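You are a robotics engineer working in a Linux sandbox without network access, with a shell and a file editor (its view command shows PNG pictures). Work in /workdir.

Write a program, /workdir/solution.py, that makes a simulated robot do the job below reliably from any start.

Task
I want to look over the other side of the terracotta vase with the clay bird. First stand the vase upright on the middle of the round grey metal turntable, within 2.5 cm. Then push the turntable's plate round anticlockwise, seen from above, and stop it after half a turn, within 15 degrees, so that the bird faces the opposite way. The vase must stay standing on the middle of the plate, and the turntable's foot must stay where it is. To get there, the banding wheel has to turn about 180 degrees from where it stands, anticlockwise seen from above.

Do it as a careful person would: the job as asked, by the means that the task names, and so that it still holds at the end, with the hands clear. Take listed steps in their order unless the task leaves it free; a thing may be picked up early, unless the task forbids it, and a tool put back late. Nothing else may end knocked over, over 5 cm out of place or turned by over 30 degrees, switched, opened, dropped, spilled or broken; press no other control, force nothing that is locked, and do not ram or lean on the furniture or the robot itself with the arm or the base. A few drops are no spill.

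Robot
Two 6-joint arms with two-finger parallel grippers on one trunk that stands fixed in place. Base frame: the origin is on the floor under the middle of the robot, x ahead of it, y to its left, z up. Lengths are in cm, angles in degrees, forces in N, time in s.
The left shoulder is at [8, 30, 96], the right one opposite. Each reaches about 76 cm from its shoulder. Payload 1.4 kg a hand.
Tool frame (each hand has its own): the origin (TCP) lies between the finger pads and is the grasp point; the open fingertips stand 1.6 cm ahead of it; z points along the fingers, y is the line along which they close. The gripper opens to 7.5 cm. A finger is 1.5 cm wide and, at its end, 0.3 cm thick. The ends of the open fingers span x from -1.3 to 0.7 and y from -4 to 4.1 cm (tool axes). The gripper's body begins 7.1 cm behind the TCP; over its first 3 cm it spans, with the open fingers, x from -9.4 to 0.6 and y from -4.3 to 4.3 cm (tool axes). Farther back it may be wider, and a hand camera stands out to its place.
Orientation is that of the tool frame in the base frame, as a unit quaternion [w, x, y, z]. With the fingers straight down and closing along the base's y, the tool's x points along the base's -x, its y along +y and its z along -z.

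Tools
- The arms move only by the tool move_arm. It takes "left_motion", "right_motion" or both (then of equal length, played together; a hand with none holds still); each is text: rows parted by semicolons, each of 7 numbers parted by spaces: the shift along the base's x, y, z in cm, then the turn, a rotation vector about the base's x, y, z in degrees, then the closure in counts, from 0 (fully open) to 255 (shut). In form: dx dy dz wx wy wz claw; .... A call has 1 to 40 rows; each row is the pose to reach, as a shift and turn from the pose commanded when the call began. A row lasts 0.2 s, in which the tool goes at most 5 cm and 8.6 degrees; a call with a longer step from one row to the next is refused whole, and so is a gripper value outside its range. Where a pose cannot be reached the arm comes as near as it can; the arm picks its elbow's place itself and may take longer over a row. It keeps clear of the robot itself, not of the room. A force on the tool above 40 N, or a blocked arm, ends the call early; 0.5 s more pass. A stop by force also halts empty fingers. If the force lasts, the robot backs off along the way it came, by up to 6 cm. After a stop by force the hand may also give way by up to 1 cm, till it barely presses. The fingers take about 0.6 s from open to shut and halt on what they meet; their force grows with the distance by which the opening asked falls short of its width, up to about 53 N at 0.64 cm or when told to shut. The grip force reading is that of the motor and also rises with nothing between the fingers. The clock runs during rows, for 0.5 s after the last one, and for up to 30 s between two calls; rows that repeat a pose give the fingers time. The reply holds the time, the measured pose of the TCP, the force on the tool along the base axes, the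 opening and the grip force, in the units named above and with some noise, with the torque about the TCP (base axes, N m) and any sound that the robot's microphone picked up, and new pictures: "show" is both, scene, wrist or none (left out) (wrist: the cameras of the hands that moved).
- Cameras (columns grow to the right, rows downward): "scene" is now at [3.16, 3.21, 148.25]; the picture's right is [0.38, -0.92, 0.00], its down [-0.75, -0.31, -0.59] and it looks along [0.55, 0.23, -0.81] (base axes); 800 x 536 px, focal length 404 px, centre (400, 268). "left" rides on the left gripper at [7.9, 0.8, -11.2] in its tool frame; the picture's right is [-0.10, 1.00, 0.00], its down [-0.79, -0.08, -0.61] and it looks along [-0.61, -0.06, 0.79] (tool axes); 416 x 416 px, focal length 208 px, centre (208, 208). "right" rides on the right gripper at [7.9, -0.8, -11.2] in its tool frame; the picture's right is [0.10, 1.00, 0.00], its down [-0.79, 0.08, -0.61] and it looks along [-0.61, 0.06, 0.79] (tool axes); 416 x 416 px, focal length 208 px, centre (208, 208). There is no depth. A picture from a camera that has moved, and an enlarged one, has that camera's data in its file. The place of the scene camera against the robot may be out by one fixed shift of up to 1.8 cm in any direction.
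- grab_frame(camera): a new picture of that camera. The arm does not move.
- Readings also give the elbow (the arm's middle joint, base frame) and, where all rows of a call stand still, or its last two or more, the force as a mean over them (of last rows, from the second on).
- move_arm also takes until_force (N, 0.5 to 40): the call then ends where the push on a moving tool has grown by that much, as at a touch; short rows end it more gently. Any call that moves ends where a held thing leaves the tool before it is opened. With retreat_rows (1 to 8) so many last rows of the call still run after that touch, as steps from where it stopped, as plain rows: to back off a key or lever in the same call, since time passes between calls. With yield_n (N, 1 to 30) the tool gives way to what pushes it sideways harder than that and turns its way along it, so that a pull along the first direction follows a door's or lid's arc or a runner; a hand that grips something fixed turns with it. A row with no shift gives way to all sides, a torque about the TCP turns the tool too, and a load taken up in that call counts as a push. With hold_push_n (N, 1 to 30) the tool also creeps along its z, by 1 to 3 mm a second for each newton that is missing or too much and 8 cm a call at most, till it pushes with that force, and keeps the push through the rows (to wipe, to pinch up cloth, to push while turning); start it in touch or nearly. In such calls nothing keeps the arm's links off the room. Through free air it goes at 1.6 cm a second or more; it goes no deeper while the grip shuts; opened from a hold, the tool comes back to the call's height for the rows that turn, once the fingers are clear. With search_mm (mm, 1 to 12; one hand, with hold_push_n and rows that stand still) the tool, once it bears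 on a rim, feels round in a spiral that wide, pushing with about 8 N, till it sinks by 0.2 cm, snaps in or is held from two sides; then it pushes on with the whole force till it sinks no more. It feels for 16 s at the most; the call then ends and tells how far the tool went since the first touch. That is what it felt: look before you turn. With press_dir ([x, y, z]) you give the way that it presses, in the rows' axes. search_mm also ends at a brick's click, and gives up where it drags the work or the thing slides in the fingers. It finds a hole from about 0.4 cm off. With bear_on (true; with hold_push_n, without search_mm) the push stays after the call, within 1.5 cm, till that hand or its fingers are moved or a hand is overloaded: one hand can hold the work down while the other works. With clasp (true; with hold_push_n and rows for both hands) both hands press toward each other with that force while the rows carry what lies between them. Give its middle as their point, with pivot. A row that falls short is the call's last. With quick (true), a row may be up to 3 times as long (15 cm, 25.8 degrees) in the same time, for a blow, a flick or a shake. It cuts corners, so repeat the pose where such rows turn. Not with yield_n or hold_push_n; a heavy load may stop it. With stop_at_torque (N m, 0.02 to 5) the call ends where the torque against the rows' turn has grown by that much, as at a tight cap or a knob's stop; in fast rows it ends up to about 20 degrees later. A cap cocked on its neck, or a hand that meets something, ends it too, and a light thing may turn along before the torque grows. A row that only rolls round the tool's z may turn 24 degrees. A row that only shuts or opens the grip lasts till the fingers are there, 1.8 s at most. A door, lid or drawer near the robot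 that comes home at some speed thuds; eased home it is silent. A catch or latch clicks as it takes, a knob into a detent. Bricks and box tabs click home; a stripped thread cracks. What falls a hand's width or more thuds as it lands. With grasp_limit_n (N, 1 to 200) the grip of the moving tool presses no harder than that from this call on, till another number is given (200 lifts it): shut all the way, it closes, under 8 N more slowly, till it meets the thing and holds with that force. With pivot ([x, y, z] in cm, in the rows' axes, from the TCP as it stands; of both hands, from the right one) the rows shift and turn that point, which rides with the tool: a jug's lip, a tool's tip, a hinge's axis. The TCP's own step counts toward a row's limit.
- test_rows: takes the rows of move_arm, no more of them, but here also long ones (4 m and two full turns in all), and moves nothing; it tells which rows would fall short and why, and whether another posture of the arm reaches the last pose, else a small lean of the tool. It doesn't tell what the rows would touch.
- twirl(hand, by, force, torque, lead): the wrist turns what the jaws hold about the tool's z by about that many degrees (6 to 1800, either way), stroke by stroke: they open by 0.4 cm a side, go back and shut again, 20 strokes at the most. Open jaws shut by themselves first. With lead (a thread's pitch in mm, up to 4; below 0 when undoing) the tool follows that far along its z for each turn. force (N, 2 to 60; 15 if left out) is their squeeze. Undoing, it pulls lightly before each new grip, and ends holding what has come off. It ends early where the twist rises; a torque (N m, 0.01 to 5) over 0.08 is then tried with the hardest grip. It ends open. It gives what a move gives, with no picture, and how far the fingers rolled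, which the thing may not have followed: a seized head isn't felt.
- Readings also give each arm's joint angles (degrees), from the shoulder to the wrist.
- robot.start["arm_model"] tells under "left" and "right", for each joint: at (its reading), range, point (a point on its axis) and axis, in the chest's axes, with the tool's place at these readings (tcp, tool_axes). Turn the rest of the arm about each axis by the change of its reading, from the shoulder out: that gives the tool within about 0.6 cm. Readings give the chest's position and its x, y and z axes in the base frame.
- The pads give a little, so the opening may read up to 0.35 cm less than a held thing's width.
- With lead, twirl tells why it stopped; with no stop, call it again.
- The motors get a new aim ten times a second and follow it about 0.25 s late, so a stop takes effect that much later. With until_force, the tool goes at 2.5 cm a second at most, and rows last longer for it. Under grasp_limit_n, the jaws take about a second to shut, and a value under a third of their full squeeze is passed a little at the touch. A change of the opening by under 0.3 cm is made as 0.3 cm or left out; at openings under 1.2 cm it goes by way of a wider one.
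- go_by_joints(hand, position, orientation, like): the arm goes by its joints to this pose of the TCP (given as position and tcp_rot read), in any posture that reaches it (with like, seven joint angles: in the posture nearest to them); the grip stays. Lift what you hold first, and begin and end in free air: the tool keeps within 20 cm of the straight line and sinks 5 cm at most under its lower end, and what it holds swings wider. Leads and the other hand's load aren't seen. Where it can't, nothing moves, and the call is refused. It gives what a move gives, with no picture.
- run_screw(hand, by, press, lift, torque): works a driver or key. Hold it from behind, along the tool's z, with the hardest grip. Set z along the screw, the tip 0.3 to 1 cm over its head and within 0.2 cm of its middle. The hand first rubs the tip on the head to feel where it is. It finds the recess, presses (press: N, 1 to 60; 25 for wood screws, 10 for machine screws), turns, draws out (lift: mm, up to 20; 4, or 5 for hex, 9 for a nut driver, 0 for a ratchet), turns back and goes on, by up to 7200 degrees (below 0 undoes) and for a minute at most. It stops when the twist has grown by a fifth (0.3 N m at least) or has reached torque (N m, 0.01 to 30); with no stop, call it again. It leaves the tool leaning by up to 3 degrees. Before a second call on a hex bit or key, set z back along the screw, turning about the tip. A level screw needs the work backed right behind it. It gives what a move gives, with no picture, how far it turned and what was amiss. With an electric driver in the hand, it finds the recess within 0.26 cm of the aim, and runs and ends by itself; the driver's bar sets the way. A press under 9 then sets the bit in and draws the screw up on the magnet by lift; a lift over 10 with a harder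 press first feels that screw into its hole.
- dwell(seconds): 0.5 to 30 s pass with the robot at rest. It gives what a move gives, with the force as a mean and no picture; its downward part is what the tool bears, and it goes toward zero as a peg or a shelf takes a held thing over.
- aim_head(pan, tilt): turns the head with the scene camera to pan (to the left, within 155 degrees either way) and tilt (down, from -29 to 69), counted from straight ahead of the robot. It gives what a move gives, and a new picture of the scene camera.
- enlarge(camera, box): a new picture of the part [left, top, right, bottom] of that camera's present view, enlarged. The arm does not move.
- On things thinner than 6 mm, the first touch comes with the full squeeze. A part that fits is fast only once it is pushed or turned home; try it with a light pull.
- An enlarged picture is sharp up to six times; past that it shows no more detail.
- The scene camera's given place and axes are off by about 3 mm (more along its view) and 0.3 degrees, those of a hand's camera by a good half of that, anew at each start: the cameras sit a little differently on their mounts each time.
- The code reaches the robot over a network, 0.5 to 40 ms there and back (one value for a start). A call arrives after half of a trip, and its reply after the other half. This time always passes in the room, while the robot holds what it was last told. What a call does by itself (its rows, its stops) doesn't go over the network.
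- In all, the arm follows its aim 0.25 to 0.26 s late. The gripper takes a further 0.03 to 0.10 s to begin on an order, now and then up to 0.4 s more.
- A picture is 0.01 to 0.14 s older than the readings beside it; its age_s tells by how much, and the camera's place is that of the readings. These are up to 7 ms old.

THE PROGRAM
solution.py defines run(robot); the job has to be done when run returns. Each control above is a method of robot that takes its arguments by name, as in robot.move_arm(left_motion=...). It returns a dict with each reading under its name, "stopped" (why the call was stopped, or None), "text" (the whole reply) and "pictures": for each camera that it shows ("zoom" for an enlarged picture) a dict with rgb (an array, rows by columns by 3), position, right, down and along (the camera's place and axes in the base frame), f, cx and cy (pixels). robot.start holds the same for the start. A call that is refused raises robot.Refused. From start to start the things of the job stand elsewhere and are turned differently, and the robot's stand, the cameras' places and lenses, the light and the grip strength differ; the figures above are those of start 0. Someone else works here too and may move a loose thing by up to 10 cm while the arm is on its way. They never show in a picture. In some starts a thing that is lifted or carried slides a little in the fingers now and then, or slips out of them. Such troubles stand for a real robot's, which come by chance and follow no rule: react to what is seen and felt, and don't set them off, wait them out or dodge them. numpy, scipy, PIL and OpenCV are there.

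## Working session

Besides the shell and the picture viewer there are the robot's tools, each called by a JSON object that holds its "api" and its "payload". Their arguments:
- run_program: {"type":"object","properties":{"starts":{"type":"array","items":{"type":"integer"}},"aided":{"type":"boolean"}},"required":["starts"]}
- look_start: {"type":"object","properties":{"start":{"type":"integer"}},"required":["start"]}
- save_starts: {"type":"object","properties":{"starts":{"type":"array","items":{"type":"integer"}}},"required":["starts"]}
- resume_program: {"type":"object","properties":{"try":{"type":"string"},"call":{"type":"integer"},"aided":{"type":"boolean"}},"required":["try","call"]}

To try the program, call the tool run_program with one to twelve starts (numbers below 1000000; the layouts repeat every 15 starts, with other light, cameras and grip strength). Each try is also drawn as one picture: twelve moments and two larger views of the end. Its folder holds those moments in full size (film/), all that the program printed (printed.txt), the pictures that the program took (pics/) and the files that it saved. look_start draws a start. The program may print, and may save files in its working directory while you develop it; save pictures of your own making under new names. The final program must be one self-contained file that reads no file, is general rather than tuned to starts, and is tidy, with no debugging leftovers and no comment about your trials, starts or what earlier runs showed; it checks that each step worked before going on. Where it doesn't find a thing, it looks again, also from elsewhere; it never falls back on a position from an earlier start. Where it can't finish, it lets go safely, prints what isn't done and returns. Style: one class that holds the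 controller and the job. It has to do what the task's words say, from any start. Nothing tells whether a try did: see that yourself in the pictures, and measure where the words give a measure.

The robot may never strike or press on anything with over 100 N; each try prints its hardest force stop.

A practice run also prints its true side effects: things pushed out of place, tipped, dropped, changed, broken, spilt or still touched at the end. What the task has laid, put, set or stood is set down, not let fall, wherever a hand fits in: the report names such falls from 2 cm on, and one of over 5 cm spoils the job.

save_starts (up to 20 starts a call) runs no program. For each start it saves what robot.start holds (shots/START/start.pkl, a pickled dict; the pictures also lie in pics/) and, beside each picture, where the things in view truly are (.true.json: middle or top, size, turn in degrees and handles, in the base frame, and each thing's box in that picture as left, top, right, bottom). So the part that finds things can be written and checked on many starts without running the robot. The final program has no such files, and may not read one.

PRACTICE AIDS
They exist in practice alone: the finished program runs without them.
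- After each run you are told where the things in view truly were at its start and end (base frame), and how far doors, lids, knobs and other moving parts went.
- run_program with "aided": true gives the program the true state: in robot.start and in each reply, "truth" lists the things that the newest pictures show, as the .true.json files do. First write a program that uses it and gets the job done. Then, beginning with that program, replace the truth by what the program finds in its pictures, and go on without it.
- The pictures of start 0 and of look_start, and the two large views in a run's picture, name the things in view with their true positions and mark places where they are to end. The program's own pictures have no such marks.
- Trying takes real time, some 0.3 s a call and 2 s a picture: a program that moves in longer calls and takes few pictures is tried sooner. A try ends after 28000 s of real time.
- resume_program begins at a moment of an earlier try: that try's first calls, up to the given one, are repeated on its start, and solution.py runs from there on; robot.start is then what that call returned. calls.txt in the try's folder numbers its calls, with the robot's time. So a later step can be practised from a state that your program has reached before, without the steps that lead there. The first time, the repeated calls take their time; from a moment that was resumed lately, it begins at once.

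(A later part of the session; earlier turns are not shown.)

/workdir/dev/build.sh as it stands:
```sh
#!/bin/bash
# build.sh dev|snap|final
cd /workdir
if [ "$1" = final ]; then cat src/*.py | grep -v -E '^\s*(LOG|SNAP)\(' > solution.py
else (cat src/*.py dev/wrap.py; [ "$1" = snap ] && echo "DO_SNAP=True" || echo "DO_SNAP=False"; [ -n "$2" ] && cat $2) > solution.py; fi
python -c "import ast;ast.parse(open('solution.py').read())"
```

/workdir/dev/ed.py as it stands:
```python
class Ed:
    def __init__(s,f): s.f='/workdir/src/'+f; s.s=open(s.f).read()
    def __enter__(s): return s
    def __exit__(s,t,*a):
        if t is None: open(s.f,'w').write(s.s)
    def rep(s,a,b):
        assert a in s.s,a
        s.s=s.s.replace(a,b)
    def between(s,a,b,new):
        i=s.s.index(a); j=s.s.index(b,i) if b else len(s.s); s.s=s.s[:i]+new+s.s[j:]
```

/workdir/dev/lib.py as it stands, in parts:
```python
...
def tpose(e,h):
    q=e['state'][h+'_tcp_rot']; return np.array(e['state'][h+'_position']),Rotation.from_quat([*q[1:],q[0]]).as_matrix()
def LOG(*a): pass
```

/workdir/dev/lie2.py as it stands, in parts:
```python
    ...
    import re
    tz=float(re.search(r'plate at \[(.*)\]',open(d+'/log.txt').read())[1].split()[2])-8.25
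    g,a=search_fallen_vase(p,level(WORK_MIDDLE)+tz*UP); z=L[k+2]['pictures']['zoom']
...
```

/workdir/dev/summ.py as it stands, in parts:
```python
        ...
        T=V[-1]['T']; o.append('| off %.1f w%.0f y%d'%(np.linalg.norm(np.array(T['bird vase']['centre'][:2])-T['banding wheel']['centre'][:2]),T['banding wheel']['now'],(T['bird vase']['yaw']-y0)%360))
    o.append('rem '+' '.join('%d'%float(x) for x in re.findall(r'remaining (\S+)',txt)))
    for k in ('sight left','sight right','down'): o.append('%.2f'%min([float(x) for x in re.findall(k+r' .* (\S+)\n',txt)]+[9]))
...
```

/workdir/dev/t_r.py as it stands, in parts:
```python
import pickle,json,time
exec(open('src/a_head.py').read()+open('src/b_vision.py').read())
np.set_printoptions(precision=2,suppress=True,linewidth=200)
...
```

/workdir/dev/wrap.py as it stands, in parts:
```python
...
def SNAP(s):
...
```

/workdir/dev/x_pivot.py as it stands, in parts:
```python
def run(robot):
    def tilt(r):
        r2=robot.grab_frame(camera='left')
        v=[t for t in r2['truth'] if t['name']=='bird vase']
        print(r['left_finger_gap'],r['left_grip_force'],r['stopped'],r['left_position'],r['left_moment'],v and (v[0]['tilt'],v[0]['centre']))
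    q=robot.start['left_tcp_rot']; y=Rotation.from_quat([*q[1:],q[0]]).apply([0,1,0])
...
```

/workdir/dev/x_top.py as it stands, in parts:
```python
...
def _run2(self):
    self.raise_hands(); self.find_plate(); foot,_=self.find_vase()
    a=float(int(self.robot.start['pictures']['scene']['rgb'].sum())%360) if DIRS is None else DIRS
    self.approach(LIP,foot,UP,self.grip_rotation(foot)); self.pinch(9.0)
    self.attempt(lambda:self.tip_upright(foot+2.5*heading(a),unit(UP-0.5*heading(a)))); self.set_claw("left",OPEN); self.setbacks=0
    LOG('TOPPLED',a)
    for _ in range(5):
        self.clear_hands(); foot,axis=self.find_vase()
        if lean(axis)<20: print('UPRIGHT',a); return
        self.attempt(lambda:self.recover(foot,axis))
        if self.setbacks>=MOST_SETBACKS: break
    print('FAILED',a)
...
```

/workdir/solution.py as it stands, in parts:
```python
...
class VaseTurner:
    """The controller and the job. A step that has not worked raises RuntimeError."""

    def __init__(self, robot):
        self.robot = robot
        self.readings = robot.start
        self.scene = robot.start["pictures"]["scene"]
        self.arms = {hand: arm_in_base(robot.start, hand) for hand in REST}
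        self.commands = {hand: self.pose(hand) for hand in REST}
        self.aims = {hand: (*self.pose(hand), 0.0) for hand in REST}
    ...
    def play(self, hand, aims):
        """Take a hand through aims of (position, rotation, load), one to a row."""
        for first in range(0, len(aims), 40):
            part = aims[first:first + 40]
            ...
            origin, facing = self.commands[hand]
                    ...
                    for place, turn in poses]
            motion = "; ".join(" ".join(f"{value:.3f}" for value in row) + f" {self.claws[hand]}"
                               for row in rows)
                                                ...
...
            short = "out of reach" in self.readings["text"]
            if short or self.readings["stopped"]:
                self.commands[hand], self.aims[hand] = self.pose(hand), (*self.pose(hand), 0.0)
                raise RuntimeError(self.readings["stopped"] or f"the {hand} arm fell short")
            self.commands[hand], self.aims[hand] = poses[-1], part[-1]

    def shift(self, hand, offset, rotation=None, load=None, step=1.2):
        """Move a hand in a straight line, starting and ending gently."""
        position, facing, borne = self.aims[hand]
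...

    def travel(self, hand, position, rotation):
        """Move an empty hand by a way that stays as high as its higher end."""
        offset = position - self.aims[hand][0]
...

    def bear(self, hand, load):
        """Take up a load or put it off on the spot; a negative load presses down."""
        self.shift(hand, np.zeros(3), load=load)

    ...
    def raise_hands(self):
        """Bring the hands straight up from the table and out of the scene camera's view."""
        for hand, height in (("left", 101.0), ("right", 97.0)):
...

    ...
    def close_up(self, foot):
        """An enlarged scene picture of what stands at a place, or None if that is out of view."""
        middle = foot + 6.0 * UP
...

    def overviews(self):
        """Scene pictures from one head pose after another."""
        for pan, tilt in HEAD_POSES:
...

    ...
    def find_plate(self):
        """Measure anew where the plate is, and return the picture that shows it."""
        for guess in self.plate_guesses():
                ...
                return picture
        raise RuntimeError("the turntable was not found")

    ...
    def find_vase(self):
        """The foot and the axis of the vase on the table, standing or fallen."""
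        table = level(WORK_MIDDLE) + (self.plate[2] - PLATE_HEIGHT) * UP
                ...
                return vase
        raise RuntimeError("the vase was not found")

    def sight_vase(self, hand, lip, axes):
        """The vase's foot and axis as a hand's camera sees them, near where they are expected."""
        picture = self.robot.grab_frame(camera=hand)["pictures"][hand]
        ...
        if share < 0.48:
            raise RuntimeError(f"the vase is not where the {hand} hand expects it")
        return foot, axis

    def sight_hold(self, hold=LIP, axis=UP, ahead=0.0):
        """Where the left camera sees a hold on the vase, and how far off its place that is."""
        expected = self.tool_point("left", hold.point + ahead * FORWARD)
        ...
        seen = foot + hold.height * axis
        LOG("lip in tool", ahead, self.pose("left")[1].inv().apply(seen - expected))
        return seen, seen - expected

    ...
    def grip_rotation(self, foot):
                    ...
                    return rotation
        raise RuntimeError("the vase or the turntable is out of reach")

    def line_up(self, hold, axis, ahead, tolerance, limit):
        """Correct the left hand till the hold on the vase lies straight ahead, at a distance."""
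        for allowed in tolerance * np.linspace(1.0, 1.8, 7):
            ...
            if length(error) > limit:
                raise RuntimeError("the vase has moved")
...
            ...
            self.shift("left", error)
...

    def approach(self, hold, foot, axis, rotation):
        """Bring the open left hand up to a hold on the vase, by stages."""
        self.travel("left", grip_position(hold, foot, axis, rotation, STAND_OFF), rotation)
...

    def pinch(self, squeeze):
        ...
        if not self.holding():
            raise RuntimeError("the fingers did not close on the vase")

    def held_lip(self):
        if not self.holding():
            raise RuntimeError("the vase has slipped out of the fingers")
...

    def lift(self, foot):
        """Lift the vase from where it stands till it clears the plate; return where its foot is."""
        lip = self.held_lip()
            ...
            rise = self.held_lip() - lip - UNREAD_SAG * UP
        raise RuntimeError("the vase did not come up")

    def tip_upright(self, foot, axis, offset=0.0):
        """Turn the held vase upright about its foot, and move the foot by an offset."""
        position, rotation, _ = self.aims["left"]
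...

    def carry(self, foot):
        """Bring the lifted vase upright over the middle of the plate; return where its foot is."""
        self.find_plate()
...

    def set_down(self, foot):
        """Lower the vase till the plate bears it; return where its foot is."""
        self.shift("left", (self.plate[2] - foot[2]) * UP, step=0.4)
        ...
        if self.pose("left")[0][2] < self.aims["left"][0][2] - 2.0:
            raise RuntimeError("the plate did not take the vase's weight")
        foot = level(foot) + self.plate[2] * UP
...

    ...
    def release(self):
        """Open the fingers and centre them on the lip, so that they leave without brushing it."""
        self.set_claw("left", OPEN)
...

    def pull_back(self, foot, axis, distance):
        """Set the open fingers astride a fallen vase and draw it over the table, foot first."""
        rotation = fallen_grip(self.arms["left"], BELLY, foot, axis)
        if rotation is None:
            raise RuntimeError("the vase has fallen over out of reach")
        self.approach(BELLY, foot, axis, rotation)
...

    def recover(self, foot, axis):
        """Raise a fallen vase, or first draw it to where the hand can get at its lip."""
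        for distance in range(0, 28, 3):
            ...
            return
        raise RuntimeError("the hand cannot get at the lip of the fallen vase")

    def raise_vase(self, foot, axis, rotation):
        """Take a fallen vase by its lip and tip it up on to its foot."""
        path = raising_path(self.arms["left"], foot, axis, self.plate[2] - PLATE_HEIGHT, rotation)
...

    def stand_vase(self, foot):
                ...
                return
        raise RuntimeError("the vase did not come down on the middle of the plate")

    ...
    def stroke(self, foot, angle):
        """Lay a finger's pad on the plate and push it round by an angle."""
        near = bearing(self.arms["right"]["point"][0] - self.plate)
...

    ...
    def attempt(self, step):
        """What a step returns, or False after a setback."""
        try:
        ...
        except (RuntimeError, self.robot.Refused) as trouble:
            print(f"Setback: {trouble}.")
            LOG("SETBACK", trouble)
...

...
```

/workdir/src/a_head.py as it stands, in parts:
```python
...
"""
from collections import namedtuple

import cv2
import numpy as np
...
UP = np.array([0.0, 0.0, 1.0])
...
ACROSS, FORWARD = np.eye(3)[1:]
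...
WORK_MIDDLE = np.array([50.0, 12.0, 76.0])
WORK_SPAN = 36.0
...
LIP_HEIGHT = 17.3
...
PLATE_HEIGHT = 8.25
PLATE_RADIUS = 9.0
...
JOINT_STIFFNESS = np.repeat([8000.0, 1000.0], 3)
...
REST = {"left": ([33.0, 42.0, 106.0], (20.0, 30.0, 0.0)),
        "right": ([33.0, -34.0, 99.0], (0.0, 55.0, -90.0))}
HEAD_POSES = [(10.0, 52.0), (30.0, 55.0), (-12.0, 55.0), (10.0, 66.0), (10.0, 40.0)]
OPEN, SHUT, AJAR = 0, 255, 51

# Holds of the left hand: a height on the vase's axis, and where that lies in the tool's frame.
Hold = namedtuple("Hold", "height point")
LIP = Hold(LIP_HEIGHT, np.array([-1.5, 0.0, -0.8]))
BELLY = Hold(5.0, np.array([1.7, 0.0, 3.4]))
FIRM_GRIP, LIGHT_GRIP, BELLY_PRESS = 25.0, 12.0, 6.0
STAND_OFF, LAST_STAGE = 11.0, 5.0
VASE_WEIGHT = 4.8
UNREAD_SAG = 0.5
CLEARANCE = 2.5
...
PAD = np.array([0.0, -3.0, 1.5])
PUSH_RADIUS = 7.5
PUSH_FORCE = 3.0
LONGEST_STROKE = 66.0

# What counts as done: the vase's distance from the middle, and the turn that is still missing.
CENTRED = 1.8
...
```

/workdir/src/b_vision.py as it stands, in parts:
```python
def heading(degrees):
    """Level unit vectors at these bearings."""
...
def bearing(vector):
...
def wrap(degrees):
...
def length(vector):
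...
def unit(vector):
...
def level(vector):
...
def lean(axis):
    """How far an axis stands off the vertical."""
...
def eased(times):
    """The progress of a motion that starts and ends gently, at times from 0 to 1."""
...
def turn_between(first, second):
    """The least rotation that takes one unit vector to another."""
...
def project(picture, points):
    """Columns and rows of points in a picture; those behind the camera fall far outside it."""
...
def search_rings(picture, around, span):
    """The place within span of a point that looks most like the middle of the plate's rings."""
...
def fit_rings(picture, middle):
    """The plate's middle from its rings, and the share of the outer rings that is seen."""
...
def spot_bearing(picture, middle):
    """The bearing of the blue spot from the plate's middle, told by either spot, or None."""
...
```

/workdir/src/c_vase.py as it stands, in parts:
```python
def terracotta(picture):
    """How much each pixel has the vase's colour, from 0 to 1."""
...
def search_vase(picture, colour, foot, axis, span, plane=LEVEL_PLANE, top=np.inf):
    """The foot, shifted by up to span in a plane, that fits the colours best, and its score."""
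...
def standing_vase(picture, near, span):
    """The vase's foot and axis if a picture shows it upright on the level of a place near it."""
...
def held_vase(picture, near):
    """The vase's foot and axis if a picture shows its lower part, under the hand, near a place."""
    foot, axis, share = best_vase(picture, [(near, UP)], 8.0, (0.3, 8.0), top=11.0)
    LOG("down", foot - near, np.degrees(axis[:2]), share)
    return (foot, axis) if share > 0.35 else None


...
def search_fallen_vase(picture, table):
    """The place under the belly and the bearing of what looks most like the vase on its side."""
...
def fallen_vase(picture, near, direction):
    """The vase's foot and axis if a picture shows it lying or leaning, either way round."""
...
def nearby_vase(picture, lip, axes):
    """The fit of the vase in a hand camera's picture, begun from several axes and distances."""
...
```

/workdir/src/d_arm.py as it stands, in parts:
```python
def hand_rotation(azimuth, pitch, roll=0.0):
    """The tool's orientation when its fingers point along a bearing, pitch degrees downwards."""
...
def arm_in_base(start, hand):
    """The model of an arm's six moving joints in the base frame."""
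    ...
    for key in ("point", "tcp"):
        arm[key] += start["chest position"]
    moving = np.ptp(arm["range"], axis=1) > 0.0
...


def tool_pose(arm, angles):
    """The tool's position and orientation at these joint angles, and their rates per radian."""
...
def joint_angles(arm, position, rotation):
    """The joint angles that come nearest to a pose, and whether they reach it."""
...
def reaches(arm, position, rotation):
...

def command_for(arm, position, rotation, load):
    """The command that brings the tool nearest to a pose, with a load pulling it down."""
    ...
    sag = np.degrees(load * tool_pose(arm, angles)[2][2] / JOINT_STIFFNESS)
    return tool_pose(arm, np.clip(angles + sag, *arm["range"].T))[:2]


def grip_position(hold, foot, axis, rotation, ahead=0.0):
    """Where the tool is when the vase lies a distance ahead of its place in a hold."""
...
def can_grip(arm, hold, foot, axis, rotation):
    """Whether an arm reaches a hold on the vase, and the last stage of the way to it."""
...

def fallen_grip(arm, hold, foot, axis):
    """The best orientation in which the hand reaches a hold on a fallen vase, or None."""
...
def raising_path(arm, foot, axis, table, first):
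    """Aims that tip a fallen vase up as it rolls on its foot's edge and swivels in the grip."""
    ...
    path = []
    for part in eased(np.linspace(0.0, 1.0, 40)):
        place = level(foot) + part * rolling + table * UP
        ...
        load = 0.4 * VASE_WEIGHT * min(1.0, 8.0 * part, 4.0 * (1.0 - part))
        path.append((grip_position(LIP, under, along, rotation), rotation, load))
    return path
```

```bash
cd /workdir && cat > src/e_job.py <<'E'
class VaseTurner:
    """The controller and the job. A step that has not worked raises RuntimeError."""

    def __init__(self, robot):
        self.robot = robot
        self.readings = robot.start
        self.scene = robot.start["pictures"]["scene"]
        self.arms = {hand: arm_in_base(robot.start, hand) for hand in REST}
        self.commands = {hand: self.pose(hand) for hand in REST}
        self.aims = {hand: Aim(*self.pose(hand), 0.0) for hand in REST}
        self.claws = {hand: OPEN for hand in REST}
        self.squeeze = FIRM_GRIP
        self.safe_aim = None
        self.plate = None
        self.spot_zero = None
        self.placed = False
        self.turned = 0.0
        self.goal = None
        self.setbacks = 0

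    # Moving

    def pose(self, hand):
        w, x, y, z = self.readings[hand + "_tcp_rot"]
        return np.array(self.readings[hand + "_position"], float), Rotation.from_quat([x, y, z, w])

    def tool_point(self, hand, point):
        position, rotation = self.pose(hand)
        return position + rotation.apply(point)

    def play(self, hand, aims):
        """Take a hand through aims, one to a row."""
        for first in range(0, len(aims), MOST_ROWS):
            part = aims[first:first + MOST_ROWS]
            poses = [command_for(self.arms[hand], aim) for aim in part]
            origin, facing = self.commands[hand]
            rows = [[*(place - origin), *(turn * facing.inv()).as_rotvec(degrees=True)]
                    for place, turn in poses]
            motion = "; ".join(" ".join(f"{value:.3f}" for value in row) + f" {self.claws[hand]}"
                               for row in rows)
            self.readings = self.robot.move_arm(**{hand + "_motion": motion},
                                                grasp_limit_n=self.squeeze)
            if self.readings["stopped"] or "out of reach" in self.readings["text"]:
                self.commands[hand], self.aims[hand] = self.pose(hand), Aim(*self.pose(hand), 0.0)
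                raise RuntimeError(self.readings["stopped"] or f"the {hand} arm fell short")
            self.commands[hand], self.aims[hand] = poses[-1], part[-1]

    def shift(self, hand, offset, rotation=None, load=None, step=1.2):
        """Move a hand in a straight line, starting and ending gently."""
        position, facing, borne = self.aims[hand]
        turn = np.zeros(3) if rotation is None else (rotation * facing.inv()).as_rotvec()
        gain = 0.0 if load is None else load - borne
        rows = int(max(length(offset) / step, np.degrees(length(turn)) / 5.0, abs(gain) / 0.6)) + 1
        self.play(hand, [Aim(position + part * offset, Rotation.from_rotvec(part * turn) * facing,
                             borne + part * gain)
                         for part in eased(np.r_[np.arange(1, rows + 1) / rows, 1.0])])

    def travel(self, hand, position, rotation):
        """Move an empty hand by a way that stays as high as its higher end."""
        offset = position - self.aims[hand].position
        if offset[2] > 0.0:
            self.shift(hand, offset[2] * UP, step=2.0)
        self.shift(hand, level(offset), rotation, step=3.0)
        if offset[2] < 0.0:
            self.shift(hand, offset[2] * UP, step=2.0)

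    def bear(self, hand, load):
        """Take up a load or put it off on the spot; a negative load presses down."""
        self.shift(hand, np.zeros(3), load=load)

    def set_claw(self, hand, closure):
        self.claws[hand] = closure
        self.play(hand, [self.aims[hand]] * 5)

    def rest(self, hand):
        position, angles = REST[hand]
        self.travel(hand, np.array(position), hand_rotation(*angles))

    def raise_hands(self):
        """Bring the hands straight up from the table and out of the scene camera's view."""
        for hand, height in (("left", 101.0), ("right", 97.0)):
            rise = max(height - self.aims[hand].position[2], 0.0)
            self.shift(hand, rise * UP, hand_rotation(0.0, 65.0), step=3.0)
            self.rest(hand)

    def clear_hands(self):
        """Let go of the vase where it is safe, and take both hands up and back to their rest."""
        if self.holding():
            self.put_back()
        for hand, (position, _) in REST.items():
            if length(position - self.aims[hand].position) > 0.1:
                if self.claws[hand] == SHUT:
                    self.set_claw(hand, OPEN)
                rise = 7.0 if hand == "left" else position[2] - self.aims[hand].position[2]
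                self.shift(hand, rise * UP, load=0.0)
                self.rest(hand)

    # Looking

    def close_up(self, foot):
        """An enlarged scene picture of what stands at a place, or None if that is out of view."""
        middle = foot + 6.0 * UP
        pixel = np.array(project(self.scene, middle))
        size = self.scene["rgb"].shape[1::-1]
        if np.any(pixel < 0.0) or np.any(pixel > size):
            return None
        half = 14.0 * self.scene["f"] / ((middle - self.scene["position"]) @ self.scene["along"])
        box = np.clip([pixel - half, pixel + half], 0, size).astype(int).ravel().tolist()
        return self.robot.enlarge(camera="scene", box=box)["pictures"]["zoom"]

    def overviews(self):
        """Scene pictures from one head pose after another."""
        for pan, tilt in HEAD_POSES:
            self.readings = self.robot.aim_head(pan=pan, tilt=tilt)
            self.scene = self.readings["pictures"]["scene"]
            yield self.scene

    def plate_guesses(self):
        if self.plate is not None:
            yield self.plate
        for overview in self.overviews():
            yield search_rings(overview, WORK_MIDDLE + PLATE_HEIGHT * UP, WORK_SPAN)

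    def find_plate(self):
        """Measure anew where the plate is, and return the picture that shows it."""
        for guess in self.plate_guesses():
            picture = self.close_up(guess)
            if picture is None:
                continue
            middle, share = fit_rings(picture, search_rings(picture, guess, 3.0))
            if share > 0.38:
                LOG("plate at", middle, share)
                self.plate = middle
                return picture
        raise RuntimeError("the turntable was not found")

    def measure_turn(self):
        """Correct the reckoned turn by the plate's spots, and return the picture of the plate."""
        for _ in chain([self.scene], self.overviews()):
            picture = self.find_plate()
            spot = spot_bearing(picture, self.plate)
            if spot is not None:
                if self.spot_zero is None:
                    self.spot_zero = spot - self.turned
                self.turned += wrap(spot - self.spot_zero - self.turned)
                return picture
            LOG("no spot")
        print("The plate's spots are not in sight: its turn is reckoned from the hand's way.")
        return picture

    def find_vase(self):
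        """The foot and the axis of the vase on the table, standing or fallen."""
        table = level(WORK_MIDDLE) + (self.plate[2] - PLATE_HEIGHT) * UP
        for overview in self.overviews():
            guess, _ = search_vase(overview, terracotta(overview), table, UP, WORK_SPAN)
            picture = self.close_up(guess)
            vase = picture and standing_vase(picture, guess, 3.0)
            if not vase:
                guess, direction = search_fallen_vase(overview, table)
                picture = self.close_up(guess)
                vase = picture and fallen_vase(picture, guess, direction)
            if vase:
                return vase
        raise RuntimeError("the vase was not found")

    def sight_vase(self, hand, lip, axes):
        """The vase's foot and axis as a hand's camera sees them, near where they are expected."""
        picture = self.robot.grab_frame(camera=hand)["pictures"][hand]
        foot, axis, share = nearby_vase(picture, lip, axes)
        LOG("sight", hand, foot, np.degrees(axis[:2]), share)
        if share < 0.48:
            raise RuntimeError(f"the vase is not where the {hand} hand expects it")
        return foot, axis

    def sight_hold(self, hold=LIP, axis=UP, ahead=0.0):
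        """Where the left camera sees a hold on the vase, and how far off its place that is."""
        expected = self.tool_point("left", hold.point + ahead * FORWARD)
        foot, axis = self.sight_vase("left", expected + (LIP_HEIGHT - hold.height) * axis, [axis])
        seen = foot + hold.height * axis
        LOG("lip in tool", ahead, self.pose("left")[1].inv().apply(seen - expected))
        return seen, seen - expected

    # Handling the vase

    def line_up(self, hold, axis, ahead, tolerance, limit):
        """Correct the left hand till the hold on the vase lies straight ahead, at a distance."""
        for allowed in tolerance * np.linspace(1.0, 1.8, 7):
            _, error = self.sight_hold(hold, axis, ahead)
            if length(error) > limit:
                raise RuntimeError("the vase has moved")
            across = error @ self.pose("left")[1].apply(ACROSS)
            if abs(across) < allowed and length(error) < 2.0 * allowed:
                return
            self.shift("left", error)
        raise RuntimeError("the fingers did not line up with the vase")

    def approach(self, hold, foot, axis, rotation):
        """Bring the open left hand up to a hold on the vase, by stages."""
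        self.travel("left", grip_position(hold, foot, axis, rotation, STAND_OFF), rotation)
        self.line_up(hold, axis, STAND_OFF, 0.8, 6.0)
        self.shift("left", (STAND_OFF - LAST_STAGE) * rotation.apply(FORWARD))
        self.line_up(hold, axis, LAST_STAGE, 0.3, 3.0)
        self.shift("left", LAST_STAGE * rotation.apply(FORWARD))
        self.line_up(hold, axis, 0.0, 0.3, 2.5)

    def holding(self):
        return (self.claws["left"] == SHUT and self.readings["left_finger_gap"] > 2.5
                and self.readings["left_grip_force"] > 3.0)

    def pinch(self, squeeze):
        self.squeeze, self.safe_aim = squeeze, self.aims["left"]
        self.set_claw("left", SHUT)
        if not self.holding():
            raise RuntimeError("the fingers did not close on the vase")

    def held_lip(self):
        if not self.holding():
            raise RuntimeError("the vase has slipped out of the fingers")
        return self.sight_hold()[0]

    def tip_upright(self, foot, axis, offset=0.0):
        """Turn the held vase upright about its foot, and move the foot by an offset."""
        position, rotation, _ = self.aims["left"]
        turn = turn_between(axis, UP)
        self.shift("left", foot + offset + turn.apply(position - foot) - position, turn * rotation)

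    def put_back(self):
        """Bring the held vase back to where it was borne last."""
        self.bear("left", VASE_WEIGHT)
        self.shift("left", CLEARANCE * UP)
        offset = self.safe_aim.position - self.aims["left"].position
        self.shift("left", level(offset), self.safe_aim.rotation)
        self.shift("left", offset[2] * UP, step=0.6)
        self.bear("left", 0.0)

    def release(self):
        """Open the fingers and centre them on the lip, so that they leave without brushing it."""
        self.set_claw("left", OPEN)
        across = self.aims["left"].rotation.apply(ACROSS)
        for _ in range(3):
            error = self.sight_hold()[1] @ across
            if abs(error) < 0.45:
                break
            self.shift("left", error * across + 0.5 * UP)

    # Standing the vase on the plate

    def lift(self, foot):
        """Lift the vase from where it stands till it clears the plate; return where its foot is."""
        lip = self.held_lip()
        self.bear("left", VASE_WEIGHT)
        rise = np.zeros(3)
        for _ in range(4):
            lack = self.plate[2] + CLEARANCE - foot[2] - rise[2]
            if lack < 0.7:
                return foot + rise
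            self.shift("left", lack * UP, step=0.9)
            rise = self.held_lip() - lip - UNREAD_SAG * UP
        raise RuntimeError("the vase did not come up")

    def carry(self, foot):
        """Bring the lifted vase upright over the middle of the plate; return where its foot is."""
        self.find_plate()
        lip, axis = self.held_lip(), UP
        for _ in range(6):
            self.tip_upright(foot, axis, level(self.plate - foot))
            before, lip = lip, self.held_lip()
            foot, axis = held_vase(self.find_plate(), foot + lip - before)
            if lean(axis) < 2.5:
                axis = UP
                if length(level(foot - self.plate)) < 0.7:
                    break
        return foot

    def set_down(self, foot):
        """Lower the vase till the plate bears it; return where its foot is."""
        self.shift("left", (self.plate[2] - foot[2]) * UP, step=0.4)
        self.bear("left", 0.0)
        if self.pose("left")[0][2] < self.aims["left"].position[2] - 2.0:
            raise RuntimeError("the plate did not take the vase's weight")
        return held_vase(self.find_plate(), level(foot) + self.plate[2] * UP)[0]

    def stand_vase(self, foot):
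        rotation = carrying_grip(self.arms["left"], foot, self.plate)
        if rotation is None:
            raise RuntimeError("the vase or the turntable is out of reach")
        self.approach(LIP, foot, UP, rotation)
        self.pinch(FIRM_GRIP)
        for _ in range(3):
            foot = self.set_down(self.carry(self.lift(foot)))
            if length(level(foot - self.plate)) < CENTRED:
                self.release()
                return
        raise RuntimeError("the vase did not come down on the middle of the plate")

    # Raising a fallen vase

    def pull_back(self, foot, axis, distance):
        """Set the open fingers astride a fallen vase and draw it over the table, foot first."""
        rotation = fallen_grip(self.arms["left"], BELLY, foot, axis)
        if rotation is None:
            raise RuntimeError("the vase has fallen over out of reach")
        self.approach(BELLY, foot, axis, rotation)
        self.bear("left", -BELLY_PRESS)
        self.shift("left", -distance * level(axis), step=0.8)
        self.bear("left", 0.0)

    def raise_vase(self, foot, axis, rotation):
        """Take a fallen vase by its lip and tip it up on to its foot."""
        path = raising_path(self.arms["left"], foot, axis, self.plate[2] - PLATE_HEIGHT, rotation)
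        self.approach(LIP, foot, axis, rotation)
        self.pinch(LIGHT_GRIP)
        offset = self.aims["left"].position - path[0].position
        path = [aim._replace(position=aim.position + offset) for aim in path]
        self.safe_aim = path[-1]
        self.play("left", path)
        for _ in range(6):
            swivels = np.outer([0.0, -14.0, 14.0, -28.0, 28.0], self.pose("left")[1].apply(ACROSS))
            foot, axis = self.sight_vase("left", self.tool_point("left", LIP.point),
                                         Rotation.from_rotvec(swivels, degrees=True).apply(UP))
            if lean(axis) < 4.5:
                self.release()
                return
            self.tip_upright(foot, axis)
            self.safe_aim = self.aims["left"]
        raise RuntimeError("the vase did not come upright")

    def recover(self, foot, axis):
        """Raise a fallen vase, or first draw it to where the hand can get at its lip."""
        for distance in range(0, 28, 3):
            drawn = foot - distance * level(axis)
            lip = drawn + LIP_HEIGHT * axis - self.plate
            if length(level(lip)) < PLATE_RADIUS + 6.5 and lip[2] < 0.5:
                continue
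            rotation = fallen_grip(self.arms["left"], LIP, drawn, axis)
            if rotation is None:
                continue
            if distance == 0:
                self.raise_vase(foot, axis, rotation)
            else:
                self.pull_back(foot, axis, distance + 3.0)
            return
        raise RuntimeError("the hand cannot get at the lip of the fallen vase")

    # Turning the plate

    def stroke(self, foot, angle):
        """Lay a finger's pad on the plate and push it round by an angle."""
        near = bearing(self.arms["right"]["point"][0] - self.plate)
        rotation = hand_rotation(near + 180.0, 55.0, -90.0)
        lookout = self.plate + 13.0 * heading(near) + 15.0 * UP - rotation.apply(PAD)
        self.claws["right"] = AJAR
        self.travel("right", lookout, rotation)
        seen, axis = self.sight_vase("right", foot + LIP_HEIGHT * UP, [UP])
        pad = self.tool_point("right", PAD)
        middle = pad + turn_between(axis, UP).apply(seen - pad) + self.plate - foot
        LOG("middle", middle - self.plate)
        outward = heading(near + angle * np.linspace(-0.5, 0.5, int(abs(angle) / 3.0) + 3))
        arc = middle + (PUSH_RADIUS + 0.4 * (foot - self.plate) @ outward[0]) * outward
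        for height, step in ((4.0, 2.0), (2.0, 1.2), (0.0, 0.5)):
            self.shift("right", arc[0] + height * UP - self.tool_point("right", PAD), step=step)
        self.bear("right", -PUSH_FORCE)
        SNAP(self)
        offset = self.aims["right"].position - arc[0]
        self.play("right", [Aim(place + offset, rotation, -PUSH_FORCE) for place in arc[1:]])
        self.turned += angle
        SNAP(self)
        self.bear("right", 0.0)
        self.shift("right", 3.0 * UP, step=0.7)
        self.shift("right", lookout - self.aims["right"].position, step=2.0)

    def turn_plate(self, foot, missing):
        """Make one stroke towards the goal, and see that the plate has followed."""
        self.stroke(foot, np.clip(missing, -LONGEST_STROKE, LONGEST_STROKE))
        self.rest("right")
        self.measure_turn()
        if abs(self.goal - self.turned) > abs(missing) - 2.0:
            raise RuntimeError("the plate did not follow the finger")

    # The job

    def next_step(self):
        """Look at the wheel and the vase and do what is due; tell whether all was found done."""
        self.clear_hands()
        self.placed = False
        foot, axis = standing_vase(self.measure_turn(), self.plate, 7.0) or self.find_vase()
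        self.placed = length(foot - self.plate) < (CENTRED if self.goal is None else STILL_CENTRED)
        if self.placed and self.goal is None:
            # A turn that the plate took while the vase was put on is split between the two.
            self.goal = 180.0 + np.clip(0.5 * self.turned, -6.0, 6.0)
        LOG("remaining" if self.placed else "turned", (self.goal or 0.0) - self.turned, foot - self.plate)
        if lean(axis) > 20.0:
            self.recover(foot, axis)
        elif not self.placed:
            self.stand_vase(foot)
        elif abs(self.goal - self.turned) > TURNED:
            self.turn_plate(foot, self.goal - self.turned)
        else:
            return True
        return False

    def attempt(self, step):
        """What a step returns, or False after a setback."""
        try:
            return step()
        except (RuntimeError, self.robot.Refused) as trouble:
            print(f"Setback: {trouble}.")
            LOG("SETBACK", trouble)
            self.setbacks += 1
            return False

    def run(self):
        self.attempt(self.raise_hands)
        for _ in range(MOST_STEPS):
            if self.attempt(self.next_step):
                print(f"Done: the vase stands on the plate, turned by {self.turned:.0f} degrees.")
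                return
            if self.setbacks >= MOST_SETBACKS:
                break
        self.attempt(self.clear_hands)
        if not self.placed:
            print("Not done: the vase does not stand on the middle of the plate.")
        print(f"Not done: the plate has turned by {self.turned:.0f} of 180 degrees.")


def run(robot):
    VaseTurner(robot).run()
E
python - <<'E'
exec(open('/workdir/dev/ed.py').read())
with Ed('a_head.py') as e:
    e.rep("import namedtuple\n","import namedtuple\nfrom itertools import chain\n")
    e.rep("OPEN, SHUT, AJAR = 0, 255, 51\n",'''OPEN, SHUT, AJAR = 0, 255, 51
MOST_ROWS = 40

# Where a tool is meant to be, and the load that pulls it down there.
Aim = namedtuple("Aim", "position rotation load")
''')
    e.between("# What counts as done",None,'''# What counts as done: the vase's distance from the middle before and during the turn, and the
# turn that may still be missing.
CENTRED, STILL_CENTRED = 1.5, 2.2
TURNED = 5.5
MOST_STEPS, MOST_SETBACKS = 30, 12


''')
with Ed('c_vase.py') as e:
    e.rep('''"""The vase's foot and axis if a picture shows its lower part, under the hand, near a place."""''','''"""The held vase's foot and axis, told by its lower part; as expected where that is hidden."""''')
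    e.rep("if share > 0.35 else None","if share > 0.35 else (near, UP)")
with Ed('d_arm.py') as e:
    e.between("def command_for(","    return tool_pose(arm, np.clip",'''def command_for(arm, aim):
    """The pose to command so that the tool comes as near as it can to an aim, despite the load."""
    angles, _ = joint_angles(arm, aim.position, aim.rotation)
    sag = np.degrees(aim.load * tool_pose(arm, angles)[2][2] / JOINT_STIFFNESS)
''')
    e.rep("path.append((grip","path.append(Aim(grip"); e.rep("np.linspace(0.0, 1.0, 40)","np.linspace(0.0, 1.0, MOST_ROWS)")
    e.rep("def fallen_grip(",'''def carrying_grip(arm, foot, plate):
    """An orientation of the hand that serves both for taking and for placing the vase, or None."""
    ends = level(np.array([foot, plate]))
    azimuth = bearing(unit(ends - level(arm["point"][0])).sum(axis=0))
    for swing in (0.0, -20.0, 20.0, -40.0, -60.0):
        for pitch in (30.0, 38.0, 22.0):
            rotation = hand_rotation(azimuth + swing, pitch)
            lifted = grip_position(LIP, ends + (plate[2] + 7.0) * UP, UP, rotation)
            if can_grip(arm, LIP, foot, UP, rotation) and all(
                    reaches(arm, position, rotation) for position in lifted):
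                LOG("grip", azimuth, swing, pitch)
                return rotation
    return None


def fallen_grip(''')
E
cat > dev/reach4.py <<'E'
exec(open('/workdir/dev/lib.py').read())
L=pickle.load(open('runs/015_start45/log.pkl','rb')); arm=arm_in_base(L[0],'left')
plate=np.array([50,-5,84.25])
def LOG(*a): global last; last='%d/%d'%(a[2],a[3])
for x in (24,28,32,36,40,60,66,72,76):
    o=[]
    for y in (8,16,24,32,40,48):
        foot=np.array([x,y,76.]); R=carrying_grip(arm,foot,plate)
        if R is None: o.append('--'); continue
        a=Aim(grip_position(LIP,foot,UP,R,11),R,0); p,r=command_for(arm,a); q,_=joint_angles(arm,p,r)
        o.append(last+' e%.0f/%.0f j%d,%d'%(length(p-a.position),np.degrees((r*R.inv()).magnitude()),q[0],q[2]))
    print(x,' | '.join(o))
E
python dev/reach4.py; dev/build.sh dev
```

```text
24 0/30 e0/0 j69,154 | 0/30 e0/2 j-3,150 | 0/30 e1/10 j-49,143 | 0/30 e2/14 j-75,141 | 0/30 e1/7 j-97,138 | 0/30 e0/0 j-102,131
28 0/30 e0/0 j52,155 | 0/30 e0/0 j17,154 | 0/30 e0/0 j-56,147 | 0/30 e0/2 j-76,143 | 0/30 e0/0 j-88,139 | 0/30 e0/0 j-89,133
32 0/30 e0/0 j41,154 | 0/30 e0/0 j14,155 | 0/30 e0/0 j-28,152 | 0/30 e0/0 j-58,146 | 0/30 e0/0 j-71,141 | 0/30 e0/0 j-77,135
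36 0/30 e0/0 j34,152 | 0/30 e0/0 j12,154 | 0/30 e0/0 j-17,153 | 0/30 e0/0 j-42,149 | 0/30 e0/0 j-58,143 | 0/30 e0/0 j-66,135
40 0/30 e0/0 j29,148 | 0/30 e0/0 j11,151 | 0/30 e0/0 j-11,151 | 0/30 e0/0 j-32,148 | 0/30 e0/0 j-48,142 | 0/30 e0/0 j-58,134
60 0/30 e0/0 j17,113 | 0/30 e0/0 j7,118 | 0/30 e0/0 j-3,120 | 0/30 e0/0 j-14,118 | 0/30 e0/0 j-24,113 | 0/30 e0/0 j-33,104
66 0/30 e0/0 j15,98 | 0/30 e0/0 j6,103 | 0/30 e0/0 j-3,105 | 0/30 e0/0 j-12,103 | 0/30 e0/0 j-21,98 | 0/22 e0/0 j-31,101
72 -- | 20/22 e0/0 j15,101 | 0/22 e0/0 j-3,100 | 0/22 e0/0 j-12,98 | 20/22 e0/0 j-10,103 | --
76 -- | -- | -- | -- | -- | --
```

{"api": "run_program", "payload": {"starts": [60]}}

```text
start 60: the program ran to its end; ended at 135 s after 88 calls; force stops 0; side effects: none; picture: runs/024_start60/film.png
truly, at the start (base frame, cm): bird vase middle [49.1, 28.3, 83.7], turned 146.0 degrees; banding wheel plate top [46.8, -1.1, 83.2], turned -51.0 degrees; banding wheel middle [46.8, -1.1, 82.6], turned to -0.0 degrees (shut 0.0, open 360.0); clay ball middle [38.2, 37.7, 76.2]; banding wheel stand middle [46.8, -1.1, 77.9], turned -51.0 degrees; small round clay cutter middle [16.4, 64.4, 76.0], turned -51.0 degrees; right table drawer middle [67.3, -23.1, 66.6], slid to 0.0 (shut 0.0, open 25.0); large round clay cutter middle [23.3, 73.3, 76.0], turned -51.0 degrees; fan rotor middle [46.0, 79.7, 101.5], turned to 0.0 degrees (shut 0.0, open 180.0); clay tub lid middle [60.5, 57.9, 80.1], turned -41.0 degrees; desk fan speed dial middle [44.8, 77.1, 79.7], turned to 0.0 degrees (shut 0.0, open 120.0); needle tool middle [78.1, -7.1, 75.5], turned 45.0 degrees; clay tub middle [60.5, 57.9, 77.6], turned -41.0 degrees
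truly, at the end (base frame, cm): bird vase middle [46.2, -1.6, 91.9], turned -32.0 degrees; banding wheel middle [46.8, -1.1, 82.6], turned to 182.2 degrees (shut 0.0, open 360.0); clay ball middle [38.2, 37.7, 76.2]; clay tub lid middle [60.5, 57.9, 80.1], turned -41.0 degrees; small round clay cutter middle [16.4, 64.4, 76.0], turned -51.0 degrees; fan rotor middle [46.0, 79.7, 101.5], turned to 0.0 degrees (shut 0.0, open 180.0); clay tub middle [60.5, 57.9, 77.6], turned -41.0 degrees; banding wheel stand middle [46.8, -1.1, 77.9], turned -51.0 degrees; large round clay cutter middle [23.3, 73.3, 76.0], turned -51.0 degrees
truly, parts that move: banding wheel turns from 0 (shut) to 360 (open) degrees: -0 at the start, -0.8 to 182.5 on the way, 182.2 at the end; right table drawer slides from 0 (shut) to 250 (open) mm: 0 at the start, 0 to 0 on the way, 0 at the end; fan rotor turns from 0 (shut) to 180 (open) degrees: 0 at the start, 0 to 0 on the way, 0 at the end; desk fan speed dial turns from 0 (shut) to 120 (open) degrees: 0 at the start, 0 to 0 on the way, 0 at the end
Done: the vase stands on the plate, turned by 182 degrees.
```

```bash
cd /workdir && python - <<'E'
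exec(open('/workdir/dev/ed.py').read())
with Ed('d_arm.py') as e:
    e.rep("(30.0, 38.0, 22.0)","(30.0, 22.0, 14.0, 38.0)"); e.rep("(0.0, -20.0, 20.0, -40.0, -60.0)","(0.0, 20.0, -20.0, -40.0)"); e.rep("plate[2] + 7.0","plate[2] + 2.0 * CLEARANCE")
E
python dev/reach4.py | tail -3; dev/build.sh dev
```

```text
66 0/30 e0/0 j15,98 | 0/30 e0/0 j6,103 | 0/30 e0/0 j-3,105 | 0/30 e0/0 j-12,103 | 0/30 e0/0 j-21,98 | 0/30 e0/0 j-29,89
72 0/14 e0/0 j12,103 | 0/22 e0/0 j4,98 | 0/22 e0/0 j-3,100 | 0/22 e0/0 j-12,98 | 0/22 e0/0 j-20,93 | 0/14 e0/0 j-29,94
76 -- | -- | 0/14 e0/0 j-4,97 | 0/14 e0/0 j-12,95 | 20/14 e0/0 j-9,101 | --
```

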